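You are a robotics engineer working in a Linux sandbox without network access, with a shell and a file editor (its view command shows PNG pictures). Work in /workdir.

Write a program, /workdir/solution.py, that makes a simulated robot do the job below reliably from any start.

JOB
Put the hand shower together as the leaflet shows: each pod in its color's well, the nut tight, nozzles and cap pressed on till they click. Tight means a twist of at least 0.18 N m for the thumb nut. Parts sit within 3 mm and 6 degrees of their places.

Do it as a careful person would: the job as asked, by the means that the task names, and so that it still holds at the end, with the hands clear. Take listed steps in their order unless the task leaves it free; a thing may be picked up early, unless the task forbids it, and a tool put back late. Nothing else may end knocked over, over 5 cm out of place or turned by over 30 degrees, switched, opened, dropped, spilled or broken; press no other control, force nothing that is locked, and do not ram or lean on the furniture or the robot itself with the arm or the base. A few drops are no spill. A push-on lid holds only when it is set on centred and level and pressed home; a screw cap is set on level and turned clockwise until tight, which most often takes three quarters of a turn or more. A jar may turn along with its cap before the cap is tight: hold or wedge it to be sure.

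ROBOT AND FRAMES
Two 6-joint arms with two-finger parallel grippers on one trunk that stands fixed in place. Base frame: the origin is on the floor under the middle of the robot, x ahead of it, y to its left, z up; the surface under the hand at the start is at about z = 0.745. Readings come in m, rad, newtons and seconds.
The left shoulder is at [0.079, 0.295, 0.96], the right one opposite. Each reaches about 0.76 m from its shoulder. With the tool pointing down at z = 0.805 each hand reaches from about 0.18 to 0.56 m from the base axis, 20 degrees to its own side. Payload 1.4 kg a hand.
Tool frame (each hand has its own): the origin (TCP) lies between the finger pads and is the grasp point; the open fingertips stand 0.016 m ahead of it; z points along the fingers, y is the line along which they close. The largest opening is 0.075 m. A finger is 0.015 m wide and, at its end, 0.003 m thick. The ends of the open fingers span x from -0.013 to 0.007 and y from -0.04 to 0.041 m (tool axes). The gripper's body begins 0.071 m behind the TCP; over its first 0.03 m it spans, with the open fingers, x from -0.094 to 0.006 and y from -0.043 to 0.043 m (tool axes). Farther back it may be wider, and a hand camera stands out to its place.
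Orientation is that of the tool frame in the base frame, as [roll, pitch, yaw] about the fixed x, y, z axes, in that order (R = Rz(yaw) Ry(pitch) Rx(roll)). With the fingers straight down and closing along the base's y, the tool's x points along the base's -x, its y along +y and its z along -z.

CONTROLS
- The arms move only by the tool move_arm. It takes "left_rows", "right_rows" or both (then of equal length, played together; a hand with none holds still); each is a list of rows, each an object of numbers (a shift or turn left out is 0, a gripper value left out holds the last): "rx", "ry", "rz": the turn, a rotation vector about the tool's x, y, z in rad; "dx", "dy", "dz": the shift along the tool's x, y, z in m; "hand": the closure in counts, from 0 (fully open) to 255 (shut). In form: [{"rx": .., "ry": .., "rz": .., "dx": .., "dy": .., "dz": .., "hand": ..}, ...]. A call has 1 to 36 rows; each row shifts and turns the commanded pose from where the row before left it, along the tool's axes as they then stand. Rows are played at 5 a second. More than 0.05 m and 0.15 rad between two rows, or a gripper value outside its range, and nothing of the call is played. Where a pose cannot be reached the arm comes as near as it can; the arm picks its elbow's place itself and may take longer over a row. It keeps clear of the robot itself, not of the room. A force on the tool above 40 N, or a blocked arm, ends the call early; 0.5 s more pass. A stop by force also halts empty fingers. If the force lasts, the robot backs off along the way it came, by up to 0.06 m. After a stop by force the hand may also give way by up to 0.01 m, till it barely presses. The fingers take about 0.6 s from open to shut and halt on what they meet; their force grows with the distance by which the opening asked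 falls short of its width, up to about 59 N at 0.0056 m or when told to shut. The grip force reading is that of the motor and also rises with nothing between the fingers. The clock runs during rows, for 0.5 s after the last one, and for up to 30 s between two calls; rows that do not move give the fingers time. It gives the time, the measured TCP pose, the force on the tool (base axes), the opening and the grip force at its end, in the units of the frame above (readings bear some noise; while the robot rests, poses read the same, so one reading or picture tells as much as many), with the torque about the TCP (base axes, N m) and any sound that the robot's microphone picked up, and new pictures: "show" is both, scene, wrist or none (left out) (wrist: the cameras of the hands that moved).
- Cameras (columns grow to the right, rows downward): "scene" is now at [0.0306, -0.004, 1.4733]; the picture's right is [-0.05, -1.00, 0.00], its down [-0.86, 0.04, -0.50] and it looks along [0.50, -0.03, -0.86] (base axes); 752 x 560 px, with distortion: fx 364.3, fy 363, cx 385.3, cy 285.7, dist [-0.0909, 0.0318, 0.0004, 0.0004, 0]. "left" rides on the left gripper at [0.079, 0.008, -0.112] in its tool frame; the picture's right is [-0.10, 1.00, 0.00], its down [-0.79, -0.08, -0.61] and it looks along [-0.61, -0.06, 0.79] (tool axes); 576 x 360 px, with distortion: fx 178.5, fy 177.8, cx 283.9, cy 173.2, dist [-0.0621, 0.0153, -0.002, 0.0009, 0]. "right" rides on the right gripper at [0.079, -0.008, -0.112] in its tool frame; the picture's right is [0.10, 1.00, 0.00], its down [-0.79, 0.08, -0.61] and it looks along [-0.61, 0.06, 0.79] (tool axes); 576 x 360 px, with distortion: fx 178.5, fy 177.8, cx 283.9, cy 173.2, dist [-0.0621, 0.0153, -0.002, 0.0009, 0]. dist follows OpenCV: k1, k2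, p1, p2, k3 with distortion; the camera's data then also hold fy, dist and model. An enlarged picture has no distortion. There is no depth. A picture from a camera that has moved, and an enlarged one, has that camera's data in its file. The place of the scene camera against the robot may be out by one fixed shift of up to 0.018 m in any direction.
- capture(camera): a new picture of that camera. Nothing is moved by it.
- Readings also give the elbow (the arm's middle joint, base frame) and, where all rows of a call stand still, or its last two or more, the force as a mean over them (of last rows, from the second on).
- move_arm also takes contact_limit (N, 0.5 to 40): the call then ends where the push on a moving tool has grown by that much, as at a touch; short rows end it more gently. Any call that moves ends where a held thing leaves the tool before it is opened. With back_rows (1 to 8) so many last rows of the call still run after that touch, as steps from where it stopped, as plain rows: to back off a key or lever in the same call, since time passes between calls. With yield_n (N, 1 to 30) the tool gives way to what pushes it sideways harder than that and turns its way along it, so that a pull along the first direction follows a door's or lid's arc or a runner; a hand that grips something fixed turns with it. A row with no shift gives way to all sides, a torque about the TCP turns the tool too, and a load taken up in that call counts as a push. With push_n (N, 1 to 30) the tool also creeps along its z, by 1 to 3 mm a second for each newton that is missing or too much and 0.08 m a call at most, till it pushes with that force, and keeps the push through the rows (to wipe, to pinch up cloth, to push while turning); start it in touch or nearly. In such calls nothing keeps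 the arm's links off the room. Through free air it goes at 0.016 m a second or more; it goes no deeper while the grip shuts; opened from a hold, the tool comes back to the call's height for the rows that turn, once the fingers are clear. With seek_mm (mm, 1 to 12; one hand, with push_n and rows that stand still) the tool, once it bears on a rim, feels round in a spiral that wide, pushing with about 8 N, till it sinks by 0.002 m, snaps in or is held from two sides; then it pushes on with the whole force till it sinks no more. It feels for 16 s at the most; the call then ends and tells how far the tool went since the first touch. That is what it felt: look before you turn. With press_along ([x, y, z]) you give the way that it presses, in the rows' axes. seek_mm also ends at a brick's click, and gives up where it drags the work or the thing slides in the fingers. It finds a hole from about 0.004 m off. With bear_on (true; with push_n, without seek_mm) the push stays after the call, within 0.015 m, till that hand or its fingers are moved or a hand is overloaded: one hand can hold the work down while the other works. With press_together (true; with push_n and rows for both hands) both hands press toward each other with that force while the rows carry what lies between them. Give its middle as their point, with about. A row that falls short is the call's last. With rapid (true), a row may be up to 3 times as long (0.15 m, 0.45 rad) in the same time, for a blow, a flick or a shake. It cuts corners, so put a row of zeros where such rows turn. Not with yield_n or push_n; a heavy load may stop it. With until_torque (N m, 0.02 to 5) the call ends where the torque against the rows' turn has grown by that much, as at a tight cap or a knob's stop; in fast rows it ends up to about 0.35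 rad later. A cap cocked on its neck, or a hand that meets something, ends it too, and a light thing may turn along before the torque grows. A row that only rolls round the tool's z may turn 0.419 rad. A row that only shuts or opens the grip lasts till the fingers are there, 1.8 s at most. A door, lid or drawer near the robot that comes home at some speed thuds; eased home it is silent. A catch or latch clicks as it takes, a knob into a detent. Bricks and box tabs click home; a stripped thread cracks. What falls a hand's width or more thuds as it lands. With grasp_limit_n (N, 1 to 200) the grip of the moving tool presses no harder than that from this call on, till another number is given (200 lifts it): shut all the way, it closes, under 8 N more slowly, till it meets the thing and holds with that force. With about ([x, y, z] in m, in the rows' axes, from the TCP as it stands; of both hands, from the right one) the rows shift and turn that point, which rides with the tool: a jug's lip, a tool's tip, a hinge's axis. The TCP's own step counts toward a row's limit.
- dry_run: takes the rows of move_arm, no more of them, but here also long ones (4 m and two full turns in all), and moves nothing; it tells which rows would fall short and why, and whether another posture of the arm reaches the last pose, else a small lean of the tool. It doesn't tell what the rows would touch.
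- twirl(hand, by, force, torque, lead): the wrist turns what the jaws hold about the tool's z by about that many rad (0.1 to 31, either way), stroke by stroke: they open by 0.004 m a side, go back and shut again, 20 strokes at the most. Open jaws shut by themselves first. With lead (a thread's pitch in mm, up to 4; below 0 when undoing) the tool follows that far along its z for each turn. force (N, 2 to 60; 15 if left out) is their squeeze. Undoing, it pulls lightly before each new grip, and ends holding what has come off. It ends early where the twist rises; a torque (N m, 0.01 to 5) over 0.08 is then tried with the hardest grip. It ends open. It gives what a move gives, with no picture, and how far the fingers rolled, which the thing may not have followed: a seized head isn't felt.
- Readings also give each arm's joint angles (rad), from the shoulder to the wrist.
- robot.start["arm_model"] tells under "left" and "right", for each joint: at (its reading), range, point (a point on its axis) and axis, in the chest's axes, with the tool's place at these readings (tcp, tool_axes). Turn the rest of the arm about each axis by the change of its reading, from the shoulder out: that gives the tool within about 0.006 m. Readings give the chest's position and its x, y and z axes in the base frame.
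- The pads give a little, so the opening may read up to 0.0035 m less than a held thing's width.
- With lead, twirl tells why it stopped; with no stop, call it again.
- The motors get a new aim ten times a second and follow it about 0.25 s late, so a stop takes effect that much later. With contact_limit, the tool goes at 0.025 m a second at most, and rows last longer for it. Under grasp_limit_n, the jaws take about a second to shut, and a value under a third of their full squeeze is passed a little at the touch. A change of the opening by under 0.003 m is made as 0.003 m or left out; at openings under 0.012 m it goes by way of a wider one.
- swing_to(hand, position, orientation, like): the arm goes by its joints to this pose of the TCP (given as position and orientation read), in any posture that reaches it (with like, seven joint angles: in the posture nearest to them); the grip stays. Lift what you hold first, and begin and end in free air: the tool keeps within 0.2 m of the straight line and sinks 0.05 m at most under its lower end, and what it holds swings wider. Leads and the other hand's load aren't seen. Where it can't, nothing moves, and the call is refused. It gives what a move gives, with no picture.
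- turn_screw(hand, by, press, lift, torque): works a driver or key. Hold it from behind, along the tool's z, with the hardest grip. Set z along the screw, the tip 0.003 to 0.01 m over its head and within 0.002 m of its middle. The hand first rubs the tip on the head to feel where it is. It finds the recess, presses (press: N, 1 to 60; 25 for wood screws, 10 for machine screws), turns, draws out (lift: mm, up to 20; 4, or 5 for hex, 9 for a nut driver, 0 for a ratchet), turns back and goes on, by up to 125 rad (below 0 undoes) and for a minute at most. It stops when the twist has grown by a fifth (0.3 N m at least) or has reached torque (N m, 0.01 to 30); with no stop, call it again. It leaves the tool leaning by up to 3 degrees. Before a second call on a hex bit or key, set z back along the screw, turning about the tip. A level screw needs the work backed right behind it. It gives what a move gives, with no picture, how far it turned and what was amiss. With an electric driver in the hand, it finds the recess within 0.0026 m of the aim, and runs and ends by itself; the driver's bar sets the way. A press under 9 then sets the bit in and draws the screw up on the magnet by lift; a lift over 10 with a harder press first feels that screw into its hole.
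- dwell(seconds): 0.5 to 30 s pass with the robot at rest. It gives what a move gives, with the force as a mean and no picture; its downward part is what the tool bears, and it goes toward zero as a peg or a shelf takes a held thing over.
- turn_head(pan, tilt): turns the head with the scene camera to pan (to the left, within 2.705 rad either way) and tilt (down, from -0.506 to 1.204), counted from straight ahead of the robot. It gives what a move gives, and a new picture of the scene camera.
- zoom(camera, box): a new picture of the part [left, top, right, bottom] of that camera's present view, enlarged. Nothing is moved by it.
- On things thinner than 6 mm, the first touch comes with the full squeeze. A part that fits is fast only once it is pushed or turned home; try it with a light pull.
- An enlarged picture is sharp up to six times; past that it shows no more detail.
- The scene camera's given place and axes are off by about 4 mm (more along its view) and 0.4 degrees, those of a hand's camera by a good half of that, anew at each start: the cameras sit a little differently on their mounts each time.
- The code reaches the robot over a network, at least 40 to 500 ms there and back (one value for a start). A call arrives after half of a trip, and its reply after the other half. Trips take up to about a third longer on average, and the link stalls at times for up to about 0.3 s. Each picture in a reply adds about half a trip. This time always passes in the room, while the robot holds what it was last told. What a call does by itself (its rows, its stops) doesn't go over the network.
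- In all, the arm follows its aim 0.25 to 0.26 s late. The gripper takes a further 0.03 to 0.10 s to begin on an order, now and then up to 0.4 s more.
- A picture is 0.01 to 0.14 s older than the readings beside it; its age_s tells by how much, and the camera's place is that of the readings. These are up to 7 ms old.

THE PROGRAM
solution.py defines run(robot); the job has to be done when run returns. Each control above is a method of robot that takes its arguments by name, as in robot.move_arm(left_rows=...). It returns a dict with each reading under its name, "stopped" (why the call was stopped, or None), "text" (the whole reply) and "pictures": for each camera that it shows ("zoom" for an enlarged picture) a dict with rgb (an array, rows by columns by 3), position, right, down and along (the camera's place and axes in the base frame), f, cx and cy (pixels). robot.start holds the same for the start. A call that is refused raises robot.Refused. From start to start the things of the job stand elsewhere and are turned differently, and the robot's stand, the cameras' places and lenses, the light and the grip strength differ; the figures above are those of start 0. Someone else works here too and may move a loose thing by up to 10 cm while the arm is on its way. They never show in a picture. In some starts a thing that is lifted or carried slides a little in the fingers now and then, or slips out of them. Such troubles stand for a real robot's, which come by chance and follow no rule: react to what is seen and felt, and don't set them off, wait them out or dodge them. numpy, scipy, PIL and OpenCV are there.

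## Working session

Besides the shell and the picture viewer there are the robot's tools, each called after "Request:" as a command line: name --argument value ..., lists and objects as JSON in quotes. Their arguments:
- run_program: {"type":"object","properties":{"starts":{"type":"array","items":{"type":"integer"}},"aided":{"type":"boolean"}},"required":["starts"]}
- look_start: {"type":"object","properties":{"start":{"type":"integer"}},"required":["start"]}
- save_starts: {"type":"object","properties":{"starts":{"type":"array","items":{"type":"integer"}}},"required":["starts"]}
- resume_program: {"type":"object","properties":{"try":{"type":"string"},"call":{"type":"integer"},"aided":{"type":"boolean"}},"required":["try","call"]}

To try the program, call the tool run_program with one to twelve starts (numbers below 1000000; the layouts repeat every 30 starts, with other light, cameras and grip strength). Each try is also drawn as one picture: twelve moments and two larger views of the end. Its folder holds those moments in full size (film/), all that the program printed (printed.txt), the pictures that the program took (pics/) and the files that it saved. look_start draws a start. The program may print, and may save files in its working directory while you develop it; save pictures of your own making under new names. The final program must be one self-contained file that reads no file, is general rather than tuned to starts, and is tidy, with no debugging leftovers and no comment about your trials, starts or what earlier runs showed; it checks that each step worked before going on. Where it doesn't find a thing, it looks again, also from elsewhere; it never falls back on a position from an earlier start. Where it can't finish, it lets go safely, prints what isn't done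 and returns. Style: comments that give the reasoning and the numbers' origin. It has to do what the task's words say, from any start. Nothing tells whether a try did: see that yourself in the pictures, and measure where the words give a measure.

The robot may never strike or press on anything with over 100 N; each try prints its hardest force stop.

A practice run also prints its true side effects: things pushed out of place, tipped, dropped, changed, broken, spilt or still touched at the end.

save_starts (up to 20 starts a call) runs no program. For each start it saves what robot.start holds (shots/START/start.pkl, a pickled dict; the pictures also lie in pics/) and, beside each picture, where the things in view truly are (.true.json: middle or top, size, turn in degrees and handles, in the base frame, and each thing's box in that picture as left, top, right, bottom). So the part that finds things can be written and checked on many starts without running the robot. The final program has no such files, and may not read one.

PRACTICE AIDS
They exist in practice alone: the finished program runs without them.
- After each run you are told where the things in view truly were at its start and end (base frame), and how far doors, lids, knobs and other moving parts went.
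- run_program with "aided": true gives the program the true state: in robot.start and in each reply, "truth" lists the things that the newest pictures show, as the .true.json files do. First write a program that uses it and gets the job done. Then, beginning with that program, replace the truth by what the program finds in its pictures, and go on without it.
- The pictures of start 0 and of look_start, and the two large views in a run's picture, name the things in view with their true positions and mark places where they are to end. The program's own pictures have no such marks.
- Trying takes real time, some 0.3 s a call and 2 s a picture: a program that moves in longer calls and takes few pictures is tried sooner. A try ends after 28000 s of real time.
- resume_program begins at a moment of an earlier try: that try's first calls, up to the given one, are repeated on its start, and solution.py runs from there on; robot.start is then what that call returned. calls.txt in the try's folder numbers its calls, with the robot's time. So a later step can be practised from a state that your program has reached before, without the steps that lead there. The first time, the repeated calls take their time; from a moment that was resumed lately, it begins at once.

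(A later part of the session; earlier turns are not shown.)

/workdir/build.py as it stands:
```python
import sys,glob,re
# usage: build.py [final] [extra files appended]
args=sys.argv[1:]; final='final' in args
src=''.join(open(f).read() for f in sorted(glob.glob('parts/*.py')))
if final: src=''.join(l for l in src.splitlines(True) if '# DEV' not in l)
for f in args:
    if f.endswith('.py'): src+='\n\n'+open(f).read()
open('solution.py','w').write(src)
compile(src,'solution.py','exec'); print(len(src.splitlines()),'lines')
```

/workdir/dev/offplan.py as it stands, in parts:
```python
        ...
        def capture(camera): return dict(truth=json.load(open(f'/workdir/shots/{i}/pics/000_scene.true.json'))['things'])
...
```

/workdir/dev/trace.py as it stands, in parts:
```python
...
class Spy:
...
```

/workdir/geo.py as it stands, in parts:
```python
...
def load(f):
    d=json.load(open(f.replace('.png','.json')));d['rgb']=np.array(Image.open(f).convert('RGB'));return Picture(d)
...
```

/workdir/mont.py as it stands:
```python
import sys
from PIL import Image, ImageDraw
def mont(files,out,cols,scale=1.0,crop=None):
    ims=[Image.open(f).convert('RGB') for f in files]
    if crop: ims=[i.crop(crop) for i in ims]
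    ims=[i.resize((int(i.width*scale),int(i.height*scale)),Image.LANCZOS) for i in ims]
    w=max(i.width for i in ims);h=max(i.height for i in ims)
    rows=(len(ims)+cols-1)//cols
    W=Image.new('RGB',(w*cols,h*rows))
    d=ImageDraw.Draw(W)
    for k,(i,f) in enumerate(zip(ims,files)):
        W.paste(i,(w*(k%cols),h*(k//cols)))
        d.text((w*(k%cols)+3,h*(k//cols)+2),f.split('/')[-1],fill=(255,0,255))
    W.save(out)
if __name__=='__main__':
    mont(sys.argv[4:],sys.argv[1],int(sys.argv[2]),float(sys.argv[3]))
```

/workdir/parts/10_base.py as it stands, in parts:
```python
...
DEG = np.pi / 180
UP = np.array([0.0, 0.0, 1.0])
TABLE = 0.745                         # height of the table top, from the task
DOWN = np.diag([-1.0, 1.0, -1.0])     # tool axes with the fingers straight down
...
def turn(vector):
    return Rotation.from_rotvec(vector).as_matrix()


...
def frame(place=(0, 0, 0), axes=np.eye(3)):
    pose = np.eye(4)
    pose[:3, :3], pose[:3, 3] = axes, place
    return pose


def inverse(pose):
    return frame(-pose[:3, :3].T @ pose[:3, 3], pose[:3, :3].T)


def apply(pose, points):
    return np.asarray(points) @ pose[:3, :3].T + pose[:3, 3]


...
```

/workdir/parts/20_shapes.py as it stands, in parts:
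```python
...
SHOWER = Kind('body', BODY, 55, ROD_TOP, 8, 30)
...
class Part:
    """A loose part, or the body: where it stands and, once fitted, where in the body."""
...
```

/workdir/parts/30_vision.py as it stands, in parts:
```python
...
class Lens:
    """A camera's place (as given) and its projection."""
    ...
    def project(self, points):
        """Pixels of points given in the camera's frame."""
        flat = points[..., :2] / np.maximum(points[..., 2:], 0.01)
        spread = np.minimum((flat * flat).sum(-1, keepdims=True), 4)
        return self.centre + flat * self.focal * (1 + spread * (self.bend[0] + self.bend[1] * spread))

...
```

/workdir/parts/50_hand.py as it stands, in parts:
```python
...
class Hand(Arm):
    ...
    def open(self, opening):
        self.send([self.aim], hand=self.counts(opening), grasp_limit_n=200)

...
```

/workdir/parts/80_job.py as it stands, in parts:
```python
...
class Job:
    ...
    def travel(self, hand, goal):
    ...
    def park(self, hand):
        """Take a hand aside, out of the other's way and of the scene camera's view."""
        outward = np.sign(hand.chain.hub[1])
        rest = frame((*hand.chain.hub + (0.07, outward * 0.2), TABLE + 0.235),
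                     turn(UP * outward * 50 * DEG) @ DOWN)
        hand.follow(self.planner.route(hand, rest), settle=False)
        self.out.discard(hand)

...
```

```bash
cd /workdir; python3 mont.py v/scenes.png 3 0.8 shots/{0,3,7,12,17,25}/pics/000_scene.png; cat shots/12/pics/000_scene.true.json | python3 -c "
import json,sys
d=json.load(sys.stdin)
for t in (d if isinstance(d,list) else d.get('things',d)): print(t)
" | cut -c1-330
```

```text
{'name': 'hand shower body', 'centre': [0.555, -0.039, 0.783], 'size': [0.259, 0.11, 0.076], 'yaw': -84.0, 'tilt': 0, 'foot_top_z': [0.745, 0.821], 'box': [395, 251, 497, 292]}
{'name': 'white filter pod', 'centre': [0.558, 0.336, 0.758], 'size': [0.028, 0.028, 0.026], 'yaw': 62.0, 'tilt': 0, 'foot_top_z': [0.745, 0.771], 'box': [293, 241, 306, 256]}
{'name': 'black filter pod', 'centre': [0.472, 0.403, 0.758], 'size': [0.028, 0.028, 0.026], 'yaw': -104.0, 'tilt': 0, 'foot_top_z': [0.745, 0.771], 'box': [256, 264, 269, 279]}
{'name': 'orange filter pod', 'centre': [0.437, 0.154, 0.758], 'size': [0.028, 0.028, 0.026], 'yaw': 84.0, 'tilt': 0, 'foot_top_z': [0.745, 0.771], 'box': [353, 293, 365, 309]}
{'name': 'spacer ring', 'centre': [0.569, 0.222, 0.754], 'size': [0.109, 0.109, 0.019], 'yaw': -131.0, 'tilt': 0, 'foot_top_z': [0.745, 0.764], 'box': [322, 233, 367, 272]}
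{'name': 'spreader plate', 'centre': [0.795, 0.325, 0.754], 'size': [0.086, 0.086, 0.017], 'yaw': -20.0, 'tilt': 0, 'foot_top_z': [0.745, 0.762], 'box': [315, 179, 346, 200]}
{'name': 'rotor', 'centre': [0.421, 0.294, 0.752], 'size': [0.046, 0.046, 0.014], 'yaw': -99.0, 'tilt': 0, 'foot_top_z': [0.745, 0.758], 'box': [288, 287, 310, 308]}
{'name': 'face plate', 'centre': [0.623, -0.37, 0.76], 'size': [0.11, 0.11, 0.03], 'yaw': -25.0, 'tilt': 0, 'foot_top_z': [0.745, 0.775], 'box': [563, 253, 607, 293]}
{'name': 'spray nozzle', 'centre': [0.423, 0.093, 0.754], 'size': [0.022, 0.022, 0.017], 'yaw': 58.0, 'tilt': 0, 'foot_top_z': [0.745, 0.762], 'box': [379, 306, 389, 316]}
{'name': 'spray nozzle', 'centre': [0.405, -0.08, 0.754], 'size': [0.022, 0.022, 0.017], 'yaw': -147.0, 'tilt': 0, 'foot_top_z': [0.745, 0.762], 'box': [455, 326, 465, 336]}
{'name': 'spray nozzle', 'centre': [0.741, -0.045, 0.754], 'size': [0.022, 0.022, 0.017], 'yaw': 11.0, 'tilt': 0, 'foot_top_z': [0.745, 0.762], 'box': [453, 213, 461, 223]}
{'name': 'spray nozzle', 'centre': [0.4, -0.03, 0.754], 'size': [0.022, 0.022, 0.017], 'yaw': -21.0, 'tilt': 0, 'foot_top_z': [0.745, 0.762], 'box': [432, 323, 442, 335]}
{'name': 'thumb nut', 'centre': [0.525, -0.208, 0.754], 'size': [0.027, 0.027, 0.018], 'yaw': -100.0, 'tilt': 0, 'foot_top_z': [0.745, 0.763], 'box': [512, 299, 523, 302]}
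{'name': 'center cap', 'centre': [0.588, -0.241, 0.752], 'size': [0.025, 0.025, 0.015], 'yaw': -79.0, 'tilt': 0, 'foot_top_z': [0.745, 0.76]}
```

View /workdir/v/scenes.png

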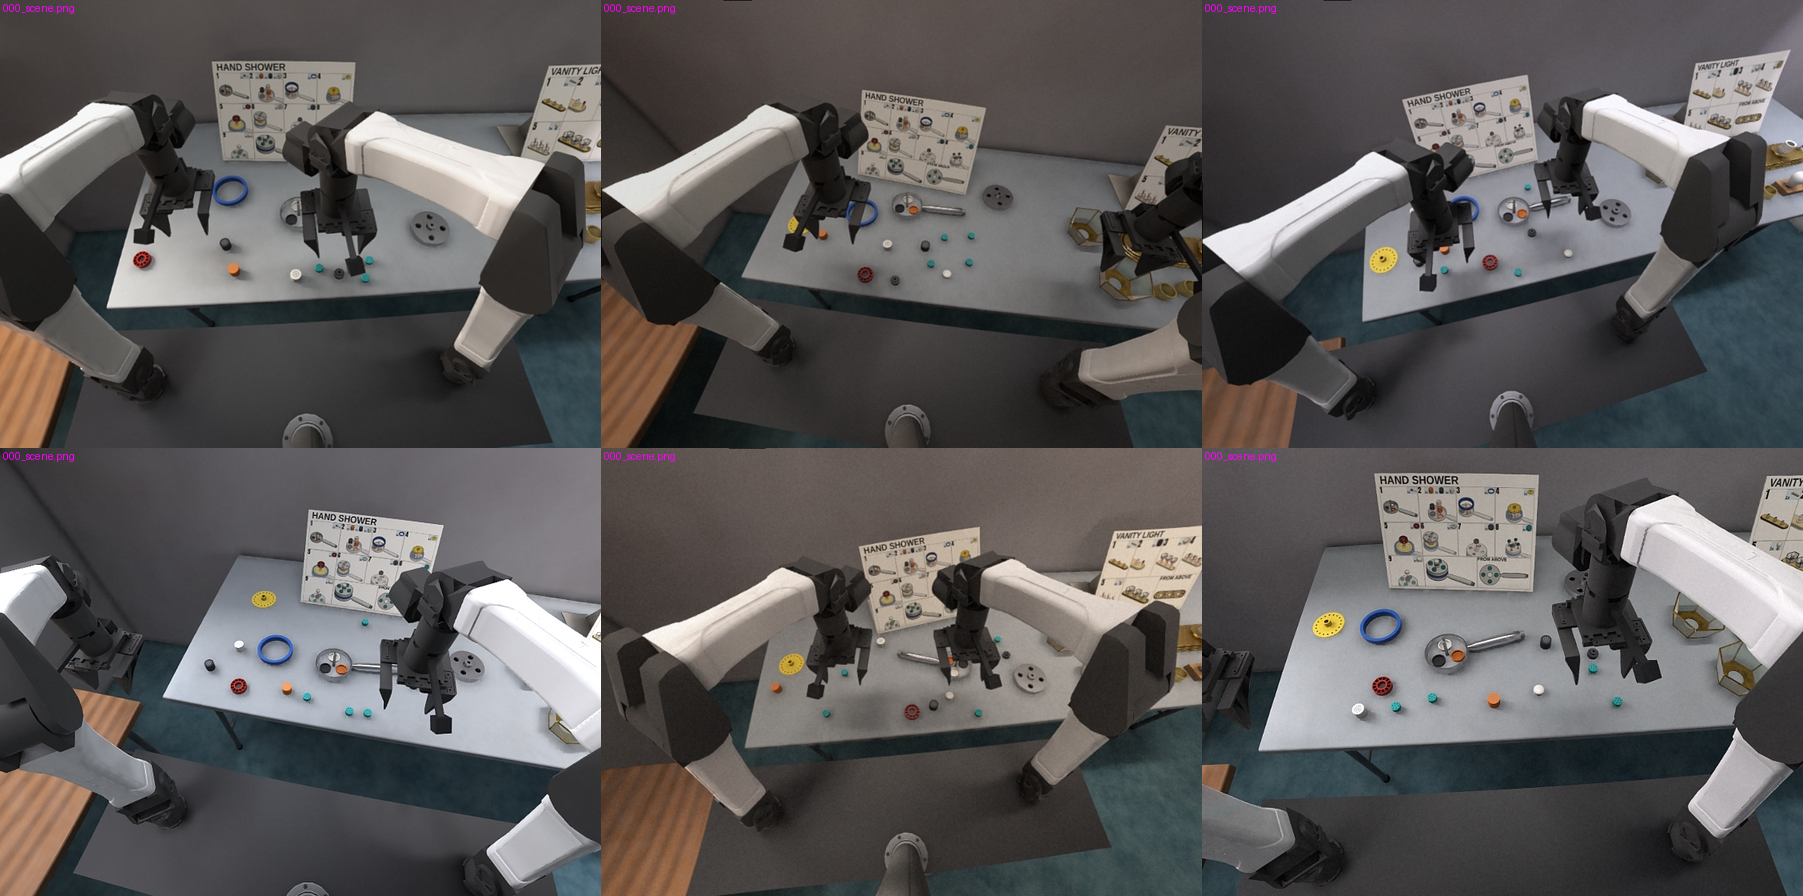

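```bash
cd /workdir
cat > dev/exp7.py <<'E'
def tiles(robot, lens):
    corners=np.array([(x,y,TABLE) for x in np.linspace(0.15,0.95,5) for y in np.linspace(-0.68,0.68,5)])
    px=lens.project(apply(inverse(lens.pose),corners)).clip(0,lens.size)
    size=lens.size/3;low,high=px.min(0),px.max(0)
    us,vs=[np.linspace(a,b-s,int(np.ceil((b-a-s)/(s-3)))+1) for a,b,s in zip(low,high,size)]
    return [robot.zoom(camera='scene',box=[float(u),float(v),float(u+size[0]),float(v+size[1])])['pictures']['zoom'] for u in us for v in vs]
def run(robot):
    job=Job(Spy(robot))
    for h in list(job.out): job.table.body=Part(SHOWER,(0.55,0));job.park(h)
    r=robot.turn_head(pan=0.0,tilt=0.95)
    T=tiles(robot,Lens(r['pictures']['scene']))
    hands=[]
    h=job.hands[0]
    goal=frame((0.36,0.12,TABLE+0.2),turn(UP*-20*DEG)@turn((0,-25*DEG,0))@DOWN)
    job.travel(h,goal)
    hands.append(robot.capture(camera='left')['pictures']['left'])
    pickle.dump(dict(scene=r['pictures']['scene'],tiles=T,truth=r['truth'],hands=hands),open('survey.pkl','wb'))
E
python3 build.py dev/trace.py dev/exp7.py
```

```text
1431 lines
```

Request:
run_program --starts '[60,61,63,66,67,72,73,77,80,83,85,88]' --aided true

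```text
start 60: the program ran to its end; ended at 17 s after 11 calls; force stops 0; side effects: none; picture: runs/019_start60/film.png
truly, at the start (base frame, m): hand shower body middle [0.51, -0.078, 0.783], turned -82.0 degrees; white filter pod middle [0.305, 0.011, 0.758], turned -67.0 degrees; black filter pod middle [0.409, 0.202, 0.758], turned 65.0 degrees; orange filter pod middle [0.331, 0.173, 0.758], turned 130.0 degrees; spacer ring middle [0.6, 0.205, 0.754], turned 47.0 degrees; spreader plate middle [0.655, 0.383, 0.754], turned -4.0 degrees; rotor middle [0.378, 0.436, 0.752], turned -178.0 degrees; face plate middle [0.427, -0.378, 0.76], turned -101.0 degrees; spray nozzle middle [0.325, -0.051, 0.754], turned 175.0 degrees; spray nozzle middle [0.339, -0.186, 0.754], turned 107.0 degrees; spray nozzle middle [0.289, -0.168, 0.754], turned 170.0 degrees; spray nozzle middle [0.65, -0.096, 0.754], turned 117.0 degrees; thumb nut middle [0.307, -0.102, 0.754], turned -84.0 degrees; center cap middle [0.68, -0.296, 0.752], turned -70.0 degrees
truly, at the end (base frame, m): hand shower body middle [0.51, -0.078, 0.783], turned -82.0 degrees; white filter pod middle [0.305, 0.011, 0.758], turned -67.0 degrees; black filter pod middle [0.409, 0.202, 0.758], turned 65.0 degrees; orange filter pod middle [0.331, 0.173, 0.758], turned 130.0 degrees; spacer ring middle [0.6, 0.205, 0.754], turned 47.0 degrees; spreader plate middle [0.655, 0.383, 0.754], turned -4.0 degrees; rotor middle [0.378, 0.436, 0.752], turned -178.0 degrees; face plate middle [0.427, -0.378, 0.76], turned -101.0 degrees; spray nozzle middle [0.325, -0.051, 0.754], turned 175.0 degrees; spray nozzle middle [0.339, -0.186, 0.754], turned 107.0 degrees; spray nozzle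 middle [0.289, -0.168, 0.754], turned 170.0 degrees; spray nozzle middle [0.65, -0.096, 0.754], turned 117.0 degrees; thumb nut middle [0.307, -0.102, 0.754], turned -84.0 degrees; center cap middle [0.68, -0.296, 0.752], turned -70.0 degrees; glass shade middle [0.37, -0.645, 0.775], turned -73.0 degrees

start 61: the program ran to its end; ended at 17 s after 11 calls; force stops 0; side effects: none; picture: runs/019_start61/film.png
truly, at the start (base frame, m): hand shower body middle [0.52, -0.07, 0.783], turned 96.0 degrees; white filter pod middle [0.422, 0.37, 0.758], turned -152.0 degrees; black filter pod middle [0.371, -0.065, 0.758], turned 160.0 degrees; orange filter pod middle [0.297, 0.073, 0.758], turned 31.0 degrees; spacer ring middle [0.495, 0.165, 0.754], turned 125.0 degrees; spreader plate middle [0.531, 0.319, 0.754], turned 21.0 degrees; rotor middle [0.358, 0.229, 0.752], turned 61.0 degrees; face plate middle [0.345, -0.389, 0.76], turned -2.0 degrees; spray nozzle middle [0.321, 0.129, 0.754], turned 146.0 degrees; spray nozzle middle [0.323, -0.206, 0.754], turned 34.0 degrees; spray nozzle middle [0.615, -0.392, 0.754], turned -86.0 degrees; spray nozzle middle [0.415, -0.299, 0.754], turned 99.0 degrees; thumb nut middle [0.37, 0.033, 0.754], turned -10.0 degrees; center cap middle [0.389, -0.252, 0.752], turned -171.0 degrees
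truly, at the end (base frame, m): hand shower body middle [0.52, -0.07, 0.783], turned 96.0 degrees; white filter pod middle [0.422, 0.37, 0.758], turned -152.0 degrees; black filter pod middle [0.371, -0.065, 0.758], turned 160.0 degrees; orange filter pod middle [0.297, 0.073, 0.758], turned 31.0 degrees; spacer ring middle [0.495, 0.165, 0.754], turned 125.0 degrees; spreader plate middle [0.531, 0.319, 0.754], turned 21.0 degrees; rotor middle [0.358, 0.229, 0.752], turned 61.0 degrees; face plate middle [0.345, -0.389, 0.76], turned -2.0 degrees; spray nozzle middle [0.321, 0.129, 0.754], turned 146.0 degrees; spray nozzle middle [0.323, -0.206, 0.754], turned 34.0 degrees; spray nozzle middle [0.615, -0.392, 0.754], turned -86.0 degrees; spray nozzle middle [0.415, -0.299, 0.754], turned 99.0 degrees; thumb nut middle [0.37, 0.033, 0.754], turned -10.0 degrees; center cap middle [0.389, -0.252, 0.752], turned -171.0 degrees; glass shade middle [0.37, -0.645, 0.775], turned -73.0 degrees; leaflet middle [0.755, -0.068, 0.878], turned -94.0 degrees

start 63: the program ran to its end; ended at 15 s after 11 calls; force stops 0; side effects: none; picture: runs/019_start63/film.png
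truly, at the start (base frame, m): hand shower body middle [0.576, 0.008, 0.783], turned -91.0 degrees; white filter pod middle [0.409, 0.122, 0.758], turned -150.0 degrees; black filter pod middle [0.422, 0.004, 0.758], turned 140.0 degrees; orange filter pod middle [0.421, 0.341, 0.758], turned -110.0 degrees; spacer ring middle [0.527, 0.233, 0.754], turned -30.0 degrees; spreader plate middle [0.46, 0.436, 0.754], turned 53.0 degrees; rotor middle [0.305, 0.173, 0.752], turned -123.0 degrees; face plate middle [0.662, -0.241, 0.76], turned -175.0 degrees; spray nozzle middle [0.384, -0.136, 0.754], turned 162.0 degrees; spray nozzle middle [0.481, -0.142, 0.754], turned 57.0 degrees; spray nozzle middle [0.365, -0.019, 0.754], turned -41.0 degrees; spray nozzle middle [0.464, -0.055, 0.754], turned -108.0 degrees; thumb nut middle [0.299, 0.082, 0.754], turned -128.0 degrees; center cap middle [0.338, -0.069, 0.752], turned 128.0 degrees; glass shade middle [0.37, -0.595, 0.775], turned -73.0 degrees; glass shade middle [0.545, -0.535, 0.775], turned -90.0 degrees
truly, at the end (base frame, m): hand shower body middle [0.576, 0.008, 0.783], turned -91.0 degrees; white filter pod middle [0.409, 0.122, 0.758], turned -150.0 degrees; black filter pod middle [0.422, 0.004, 0.758], turned 140.0 degrees; orange filter pod middle [0.421, 0.341, 0.758], turned -110.0 degrees; spacer ring middle [0.527, 0.233, 0.754], turned -30.0 degrees; spreader plate middle [0.46, 0.436, 0.754], turned 53.0 degrees; rotor middle [0.305, 0.173, 0.752], turned -123.0 degrees; face plate middle [0.662, -0.241, 0.76], turned -175.0 degrees; spray nozzle middle [0.384, -0.136, 0.754], turned 162.0 degrees; spray nozzle middle [0.481, -0.142, 0.754], turned 57.0 degrees; spray nozzle middle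 [0.365, -0.019, 0.754], turned -41.0 degrees; spray nozzle middle [0.464, -0.055, 0.754], turned -108.0 degrees; thumb nut middle [0.299, 0.082, 0.754], turned -128.0 degrees; center cap middle [0.338, -0.069, 0.752], turned 128.0 degrees; glass shade middle [0.37, -0.595, 0.775], turned -73.0 degrees; leaflet middle [0.781, 0.073, 0.878], turned -97.0 degrees

start 66: the program ran to its end; ended at 13 s after 11 calls; force stops 0; side effects: none; picture: runs/019_start66/film.png
truly, at the start (base frame, m): hand shower body middle [0.545, -0.064, 0.783], turned -79.0 degrees; white filter pod middle [0.38, 0.321, 0.758], turned 102.0 degrees; black filter pod middle [0.469, 0.134, 0.758], turned -38.0 degrees; orange filter pod middle [0.37, 0.098, 0.758], turned 67.0 degrees; spacer ring middle [0.597, 0.17, 0.754], turned 28.0 degrees; spreader plate middle [0.708, 0.38, 0.754], turned 117.0 degrees; rotor middle [0.428, 0.412, 0.752], turned -58.0 degrees; face plate middle [0.625, -0.378, 0.76], turned -79.0 degrees; spray nozzle middle [0.506, -0.259, 0.754], turned 19.0 degrees; spray nozzle middle [0.432, -0.007, 0.754], turned -176.0 degrees; spray nozzle middle [0.668, -0.014, 0.754], turned 107.0 degrees; spray nozzle middle [0.557, -0.252, 0.754], turned -21.0 degrees; thumb nut middle [0.386, -0.22, 0.754], turned -71.0 degrees; center cap middle [0.377, -0.345, 0.752], turned -19.0 degrees; glass shade middle [0.42, -0.645, 0.775], turned -73.0 degrees; glass shade middle [0.595, -0.585, 0.775], turned -90.0 degrees
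truly, at the end (base frame, m): hand shower body middle [0.545, -0.064, 0.783], turned -79.0 degrees; white filter pod middle [0.38, 0.321, 0.758], turned 102.0 degrees; black filter pod middle [0.469, 0.134, 0.758], turned -38.0 degrees; orange filter pod middle [0.37, 0.098, 0.758], turned 67.0 degrees; spacer ring middle [0.597, 0.17, 0.754], turned 28.0 degrees; spreader plate middle [0.708, 0.38, 0.754], turned 117.0 degrees; rotor middle [0.428, 0.412, 0.752], turned -58.0 degrees; face plate middle [0.625, -0.378, 0.76], turned -79.0 degrees; spray nozzle middle [0.506, -0.259, 0.754], turned 19.0 degrees; spray nozzle middle [0.432, -0.007, 0.754], turned -176.0 degrees; spray nozzle middle [0.668, -0.014, 0.754], turned 107.0 degrees; spray nozzle middle [0.557, -0.252, 0.754], turned -21.0 degrees; thumb nut middle [0.386, -0.22, 0.754], turned -71.0 degrees; center cap middle [0.377, -0.345, 0.752], turned -19.0 degrees; glass shade middle [0.42, -0.645, 0.775], turned -73.0 degrees

start 67: the program ran to its end; ended at 15 s after 11 calls; force stops 0; side effects: none; picture: runs/019_start67/film.png
truly, at the start (base frame, m): hand shower body middle [0.498, -0.218, 0.783], turned -88.0 degrees; white filter pod middle [0.571, 0.184, 0.758], turned 135.0 degrees; black filter pod middle [0.387, 0.183, 0.758], turned 178.0 degrees; orange filter pod middle [0.41, 0.1, 0.758], turned 76.0 degrees; spacer ring middle [0.543, 0.023, 0.754], turned 122.0 degrees; spreader plate middle [0.425, 0.295, 0.754], turned 103.0 degrees; rotor middle [0.336, -0.029, 0.752], turned -24.0 degrees; face plate middle [0.41, -0.475, 0.76], turned -133.0 degrees; spray nozzle middle [0.342, 0.109, 0.754], turned -178.0 degrees; spray nozzle middle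 [0.283, -0.102, 0.754], turned -37.0 degrees; spray nozzle middle [0.653, -0.376, 0.754], turned -86.0 degrees; spray nozzle middle [0.587, -0.218, 0.754], turned 82.0 degrees; thumb nut middle [0.405, -0.18, 0.754], turned -27.0 degrees; center cap middle [0.306, -0.268, 0.752], turned -137.0 degrees
truly, at the end (base frame, m): hand shower body middle [0.498, -0.218, 0.783], turned -88.0 degrees; white filter pod middle [0.571, 0.184, 0.758], turned 135.0 degrees; black filter pod middle [0.387, 0.183, 0.758], turned 178.0 degrees; orange filter pod middle [0.41, 0.1, 0.758], turned 76.0 degrees; spacer ring middle [0.543, 0.023, 0.754], turned 122.0 degrees; spreader plate middle [0.425, 0.295, 0.754], turned 103.0 degrees; rotor middle [0.336, -0.029, 0.752], turned -24.0 degrees; face plate middle [0.41, -0.475, 0.76], turned -133.0 degrees; spray nozzle middle [0.342, 0.109, 0.754], turned -178.0 degrees; spray nozzle middle [0.283, -0.102, 0.754], turned -37.0 degrees; spray nozzle middle [0.653, -0.376, 0.754], turned -86.0 degrees; spray nozzle middle [0.587, -0.218, 0.754], turned 82.0 degrees; thumb nut middle [0.405, -0.18, 0.754], turned -27.0 degrees; center cap middle [0.306, -0.268, 0.752], turned -137.0 degrees; glass shade middle [0.37, -0.795, 0.775], turned -73.0 degrees

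start 72: the program ran to its end; ended at 14 s after 11 calls; force stops 0; side effects: none; picture: runs/019_start72/film.png
truly, at the start (base frame, m): hand shower body middle [0.555, -0.039, 0.783], turned -84.0 degrees; white filter pod middle [0.558, 0.336, 0.758], turned 62.0 degrees; black filter pod middle [0.472, 0.403, 0.758], turned -104.0 degrees; orange filter pod middle [0.437, 0.154, 0.758], turned 84.0 degrees; spacer ring middle [0.569, 0.222, 0.754], turned -131.0 degrees; spreader plate middle [0.795, 0.325, 0.754], turned -20.0 degrees; rotor middle [0.421, 0.294, 0.752], turned -99.0 degrees; face plate middle [0.623, -0.37, 0.76], turned -25.0 degrees; spray nozzle middle [0.423, 0.093, 0.754], turned 58.0 degrees; spray nozzle middle [0.405, -0.08, 0.754], turned -147.0 degrees; spray nozzle middle [0.741, -0.045, 0.754], turned 11.0 degrees; spray nozzle middle [0.4, -0.03, 0.754], turned -21.0 degrees; thumb nut middle [0.525, -0.208, 0.754], turned -100.0 degrees; center cap middle [0.588, -0.241, 0.752], turned -79.0 degrees; glass shade middle [0.47, -0.645, 0.775], turned -73.0 degrees
truly, at the end (base frame, m): hand shower body middle [0.555, -0.039, 0.783], turned -84.0 degrees; white filter pod middle [0.558, 0.336, 0.758], turned 62.0 degrees; black filter pod middle [0.472, 0.403, 0.758], turned -104.0 degrees; orange filter pod middle [0.437, 0.154, 0.758], turned 84.0 degrees; spacer ring middle [0.569, 0.222, 0.754], turned -131.0 degrees; spreader plate middle [0.795, 0.325, 0.754], turned -20.0 degrees; rotor middle [0.421, 0.294, 0.752], turned -99.0 degrees; face plate middle [0.623, -0.37, 0.76], turned -25.0 degrees; spray nozzle middle [0.423, 0.093, 0.754], turned 58.0 degrees; spray nozzle middle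 [0.405, -0.08, 0.754], turned -147.0 degrees; spray nozzle middle [0.741, -0.045, 0.754], turned 11.0 degrees; spray nozzle middle [0.4, -0.03, 0.754], turned -21.0 degrees; thumb nut middle [0.525, -0.208, 0.754], turned -100.0 degrees; center cap middle [0.588, -0.241, 0.752], turned -79.0 degrees; glass shade middle [0.47, -0.645, 0.775], turned -73.0 degrees

start 73: the program ran to its end; ended at 13 s after 11 calls; force stops 0; side effects: none; picture: runs/019_start73/film.png
truly, at the start (base frame, m): hand shower body middle [0.556, -0.128, 0.783], turned -84.0 degrees; white filter pod middle [0.346, 0.224, 0.758], turned 38.0 degrees; black filter pod middle [0.467, 0.115, 0.758], turned -30.0 degrees; orange filter pod middle [0.433, -0.004, 0.758], turned 13.0 degrees; spacer ring middle [0.588, 0.172, 0.754], turned -78.0 degrees; spreader plate middle [0.533, 0.335, 0.754], turned -71.0 degrees; rotor middle [0.349, 0.105, 0.752], turned -156.0 degrees; face plate middle [0.575, -0.368, 0.76], turned -19.0 degrees; spray nozzle middle [0.424, -0.295, 0.754], turned 124.0 degrees; spray nozzle middle [0.682, -0.262, 0.754], turned 174.0 degrees; spray nozzle middle [0.669, -0.14, 0.754], turned -33.0 degrees; spray nozzle middle [0.668, 0.03, 0.754], turned 97.0 degrees; thumb nut middle [0.385, -0.078, 0.754], turned -57.0 degrees; center cap middle [0.426, -0.41, 0.752], turned 37.0 degrees
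truly, at the end (base frame, m): hand shower body middle [0.556, -0.128, 0.783], turned -84.0 degrees; white filter pod middle [0.346, 0.224, 0.758], turned 38.0 degrees; black filter pod middle [0.467, 0.115, 0.758], turned -30.0 degrees; orange filter pod middle [0.433, -0.004, 0.758], turned 13.0 degrees; spacer ring middle [0.588, 0.172, 0.754], turned -78.0 degrees; spreader plate middle [0.533, 0.335, 0.754], turned -71.0 degrees; rotor middle [0.349, 0.105, 0.752], turned -156.0 degrees; face plate middle [0.575, -0.368, 0.76], turned -19.0 degrees; spray nozzle middle [0.424, -0.295, 0.754], turned 124.0 degrees; spray nozzle middle [0.682, -0.262, 0.754], turned 174.0 degrees; spray nozzle middle [0.669, -0.14, 0.754], turned -33.0 degrees; spray nozzle middle [0.668, 0.03, 0.754], turned 97.0 degrees; thumb nut middle [0.385, -0.078, 0.754], turned -57.0 degrees; center cap middle [0.426, -0.41, 0.752], turned 37.0 degrees; glass shade middle [0.42, -0.695, 0.775], turned -73.0 degrees

start 77: the program ran to its end; ended at 18 s after 13 calls; force stops 0; side effects: none; picture: runs/019_start77/film.png
truly, at the start (base frame, m): hand shower body middle [0.492, -0.144, 0.783], turned 70.0 degrees; white filter pod middle [0.584, 0.034, 0.758], turned -49.0 degrees; black filter pod middle [0.327, -0.118, 0.758], turned 82.0 degrees; orange filter pod middle [0.434, 0.383, 0.758], turned -106.0 degrees; spacer ring middle [0.589, 0.196, 0.754], turned 96.0 degrees; spreader plate middle [0.532, 0.352, 0.754], turned 89.0 degrees; rotor middle [0.314, -0.05, 0.752], turned 177.0 degrees; face plate middle [0.393, -0.455, 0.76], turned 160.0 degrees; spray nozzle middle [0.289, -0.252, 0.754], turned 23.0 degrees; spray nozzle middle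 [0.473, 0.161, 0.754], turned -149.0 degrees; spray nozzle middle [0.565, -0.39, 0.754], turned 65.0 degrees; spray nozzle middle [0.331, 0.213, 0.754], turned 95.0 degrees; thumb nut middle [0.496, -0.404, 0.754], turned 84.0 degrees; center cap middle [0.357, -0.173, 0.752], turned -135.0 degrees
truly, at the end (base frame, m): hand shower body middle [0.492, -0.144, 0.783], turned 70.0 degrees; white filter pod middle [0.584, 0.034, 0.758], turned -49.0 degrees; black filter pod middle [0.327, -0.118, 0.758], turned 82.0 degrees; orange filter pod middle [0.434, 0.383, 0.758], turned -106.0 degrees; spacer ring middle [0.589, 0.196, 0.754], turned 96.0 degrees; spreader plate middle [0.532, 0.352, 0.754], turned 89.0 degrees; rotor middle [0.314, -0.05, 0.752], turned 177.0 degrees; face plate middle [0.393, -0.455, 0.76], turned 160.0 degrees; spray nozzle middle [0.289, -0.252, 0.754], turned 23.0 degrees; spray nozzle middle [0.473, 0.161, 0.754], turned -149.0 degrees; spray nozzle middle [0.565, -0.39, 0.754], turned 65.0 degrees; spray nozzle middle [0.331, 0.213, 0.754], turned 95.0 degrees; thumb nut middle [0.496, -0.404, 0.754], turned 84.0 degrees; center cap middle [0.357, -0.173, 0.752], turned -135.0 degrees; glass shade middle [0.37, -0.695, 0.775], turned -73.0 degrees

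start 80: the program ran to its end; ended at 13 s after 11 calls; force stops 0; side effects: none; picture: runs/019_start80/film.png
truly, at the start (base frame, m): hand shower body middle [0.551, 0.004, 0.783], turned -88.0 degrees; white filter pod middle [0.438, -0.074, 0.758], turned 80.0 degrees; black filter pod middle [0.432, 0.387, 0.758], turned 129.0 degrees; orange filter pod middle [0.401, 0.091, 0.758], turned -61.0 degrees; spacer ring middle [0.624, 0.267, 0.754], turned -16.0 degrees; spreader plate middle [0.537, 0.421, 0.754], turned -131.0 degrees; rotor middle [0.398, 0.232, 0.752], turned -180.0 degrees; face plate middle [0.637, -0.296, 0.76], turned -90.0 degrees; spray nozzle middle [0.425, 0.04, 0.754], turned -115.0 degrees; spray nozzle middle [0.399, -0.012, 0.754], turned 74.0 degrees; spray nozzle middle [0.546, -0.222, 0.754], turned -170.0 degrees; spray nozzle middle [0.446, -0.012, 0.754], turned -20.0 degrees; thumb nut middle [0.706, -0.078, 0.754], turned -30.0 degrees; center cap middle [0.48, -0.159, 0.752], turned 75.0 degrees; glass shade middle [0.47, -0.595, 0.775], turned -73.0 degrees; glass shade middle [0.645, -0.535, 0.775], turned -90.0 degrees
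truly, at the end (base frame, m): hand shower body middle [0.551, 0.004, 0.783], turned -88.0 degrees; white filter pod middle [0.438, -0.074, 0.758], turned 80.0 degrees; black filter pod middle [0.432, 0.387, 0.758], turned 129.0 degrees; orange filter pod middle [0.401, 0.091, 0.758], turned -61.0 degrees; spacer ring middle [0.624, 0.267, 0.754], turned -16.0 degrees; spreader plate middle [0.537, 0.421, 0.754], turned -131.0 degrees; rotor middle [0.398, 0.232, 0.752], turned -180.0 degrees; face plate middle [0.637, -0.296, 0.76], turned -90.0 degrees; spray nozzle middle [0.425, 0.04, 0.754], turned -115.0 degrees; spray nozzle middle [0.399, -0.012, 0.754], turned 74.0 degrees; spray nozzle middle [0.546, -0.222, 0.754], turned -170.0 degrees; spray nozzle middle [0.446, -0.012, 0.754], turned -20.0 degrees; thumb nut middle [0.706, -0.078, 0.754], turned -30.0 degrees; center cap middle [0.48, -0.159, 0.752], turned 75.0 degrees; glass shade middle [0.47, -0.595, 0.775], turned -73.0 degrees

start 83: the program ran to its end; ended at 20 s after 13 calls; force stops 0; side effects: none; picture: runs/019_start83/film.png
truly, at the start (base frame, m): hand shower body middle [0.48, -0.043, 0.783], turned -93.0 degrees; white filter pod middle [0.294, 0.288, 0.758], turned 68.0 degrees; black filter pod middle [0.35, -0.131, 0.758], turned -158.0 degrees; orange filter pod middle [0.6, 0.077, 0.758], turned 43.0 degrees; spacer ring middle [0.465, 0.201, 0.754], turned 17.0 degrees; spreader plate middle [0.661, 0.343, 0.754], turned -38.0 degrees; rotor middle [0.457, 0.339, 0.752], turned -75.0 degrees; face plate middle [0.578, -0.29, 0.76], turned -135.0 degrees; spray nozzle middle [0.371, -0.052, 0.754], turned -63.0 degrees; spray nozzle middle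 [0.345, 0.166, 0.754], turned 77.0 degrees; spray nozzle middle [0.344, -0.21, 0.754], turned 42.0 degrees; spray nozzle middle [0.337, -0.299, 0.754], turned 110.0 degrees; thumb nut middle [0.408, -0.319, 0.754], turned -88.0 degrees; center cap middle [0.573, -0.041, 0.752], turned 87.0 degrees
truly, at the end (base frame, m): hand shower body middle [0.48, -0.043, 0.783], turned -93.0 degrees; white filter pod middle [0.294, 0.288, 0.758], turned 68.0 degrees; black filter pod middle [0.35, -0.131, 0.758], turned -158.0 degrees; orange filter pod middle [0.6, 0.077, 0.758], turned 43.0 degrees; spacer ring middle [0.465, 0.201, 0.754], turned 17.0 degrees; spreader plate middle [0.661, 0.343, 0.754], turned -38.0 degrees; rotor middle [0.457, 0.339, 0.752], turned -75.0 degrees; face plate middle [0.578, -0.29, 0.76], turned -135.0 degrees; spray nozzle middle [0.371, -0.052, 0.754], turned -63.0 degrees; spray nozzle middle [0.345, 0.166, 0.754], turned 77.0 degrees; spray nozzle middle [0.344, -0.21, 0.754], turned 42.0 degrees; spray nozzle middle [0.337, -0.299, 0.754], turned 110.0 degrees; thumb nut middle [0.408, -0.319, 0.754], turned -88.0 degrees; center cap middle [0.573, -0.041, 0.752], turned 87.0 degrees; glass shade middle [0.37, -0.645, 0.775], turned -73.0 degrees; leaflet middle [0.755, 0.034, 0.878], turned -87.0 degrees

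start 85: the program ran to its end; ended at 17 s after 11 calls; force stops 0; side effects: none; picture: runs/019_start85/film.png
truly, at the start (base frame, m): hand shower body middle [0.546, 0.057, 0.783], turned -76.0 degrees; white filter pod middle [0.378, 0.326, 0.758], turned 95.0 degrees; black filter pod middle [0.546, -0.123, 0.758], turned 70.0 degrees; orange filter pod middle [0.387, 0.015, 0.758], turned -170.0 degrees; spacer ring middle [0.629, 0.311, 0.754], turned 57.0 degrees; spreader plate middle [0.653, 0.465, 0.754], turned -91.0 degrees; rotor middle [0.445, 0.284, 0.752], turned -177.0 degrees; face plate middle [0.752, -0.257, 0.76], turned -116.0 degrees; spray nozzle middle [0.385, 0.243, 0.754], turned 83.0 degrees; spray nozzle middle [0.461, -0.231, 0.754], turned 171.0 degrees; spray nozzle middle [0.404, 0.159, 0.754], turned -171.0 degrees; spray nozzle middle [0.368, -0.271, 0.754], turned -34.0 degrees; thumb nut middle [0.508, -0.24, 0.754], turned -92.0 degrees; center cap middle [0.412, -0.092, 0.752], turned 7.0 degrees
truly, at the end (base frame, m): hand shower body middle [0.546, 0.057, 0.783], turned -76.0 degrees; white filter pod middle [0.378, 0.326, 0.758], turned 95.0 degrees; black filter pod middle [0.546, -0.123, 0.758], turned 70.0 degrees; orange filter pod middle [0.387, 0.015, 0.758], turned -170.0 degrees; spacer ring middle [0.629, 0.311, 0.754], turned 57.0 degrees; spreader plate middle [0.653, 0.465, 0.754], turned -91.0 degrees; rotor middle [0.445, 0.284, 0.752], turned -177.0 degrees; face plate middle [0.752, -0.257, 0.76], turned -116.0 degrees; spray nozzle middle [0.385, 0.243, 0.754], turned 83.0 degrees; spray nozzle middle [0.461, -0.231, 0.754], turned 171.0 degrees; spray nozzle middle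 [0.404, 0.159, 0.754], turned -171.0 degrees; spray nozzle middle [0.368, -0.271, 0.754], turned -34.0 degrees; thumb nut middle [0.508, -0.24, 0.754], turned -92.0 degrees; center cap middle [0.412, -0.092, 0.752], turned 7.0 degrees; glass shade middle [0.42, -0.595, 0.775], turned -73.0 degrees

start 88: the program ran to its end; ended at 18 s after 11 calls; force stops 0; side effects: none; picture: runs/019_start88/film.png
truly, at the start (base frame, m): hand shower body middle [0.595, -0.135, 0.783], turned 71.0 degrees; white filter pod middle [0.455, 0.194, 0.758], turned 132.0 degrees; black filter pod middle [0.553, 0.231, 0.758], turned -41.0 degrees; orange filter pod middle [0.694, 0.078, 0.758], turned -72.0 degrees; spacer ring middle [0.579, 0.134, 0.754], turned -5.0 degrees; spreader plate middle [0.746, 0.263, 0.754], turned 158.0 degrees; rotor middle [0.489, 0.308, 0.752], turned -61.0 degrees; face plate middle [0.659, -0.468, 0.76], turned -98.0 degrees; spray nozzle middle [0.455, -0.286, 0.754], turned -129.0 degrees; spray nozzle middle [0.475, 0.054, 0.754], turned 8.0 degrees; spray nozzle middle [0.501, -0.471, 0.754], turned -179.0 degrees; spray nozzle middle [0.428, -0.349, 0.754], turned -82.0 degrees; thumb nut middle [0.368, -0.332, 0.754], turned 16.0 degrees; center cap middle [0.457, -0.174, 0.752], turned 104.0 degrees
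truly, at the end (base frame, m): hand shower body middle [0.595, -0.135, 0.783], turned 71.0 degrees; white filter pod middle [0.455, 0.194, 0.758], turned 132.0 degrees; black filter pod middle [0.553, 0.231, 0.758], turned -41.0 degrees; orange filter pod middle [0.694, 0.078, 0.758], turned -72.0 degrees; spacer ring middle [0.579, 0.134, 0.754], turned -5.0 degrees; spreader plate middle [0.746, 0.263, 0.754], turned 158.0 degrees; rotor middle [0.489, 0.308, 0.752], turned -61.0 degrees; face plate middle [0.659, -0.468, 0.76], turned -98.0 degrees; spray nozzle middle [0.455, -0.286, 0.754], turned -129.0 degrees; spray nozzle middle [0.475, 0.054, 0.754], turned 8.0 degrees; spray nozzle middle [0.501, -0.471, 0.754], turned -179.0 degrees; spray nozzle middle [0.428, -0.349, 0.754], turned -82.0 degrees; thumb nut middle [0.368, -0.332, 0.754], turned 16.0 degrees; center cap middle [0.457, -0.174, 0.752], turned 104.0 degrees; glass shade middle [0.42, -0.745, 0.775], turned -73.0 degrees
```

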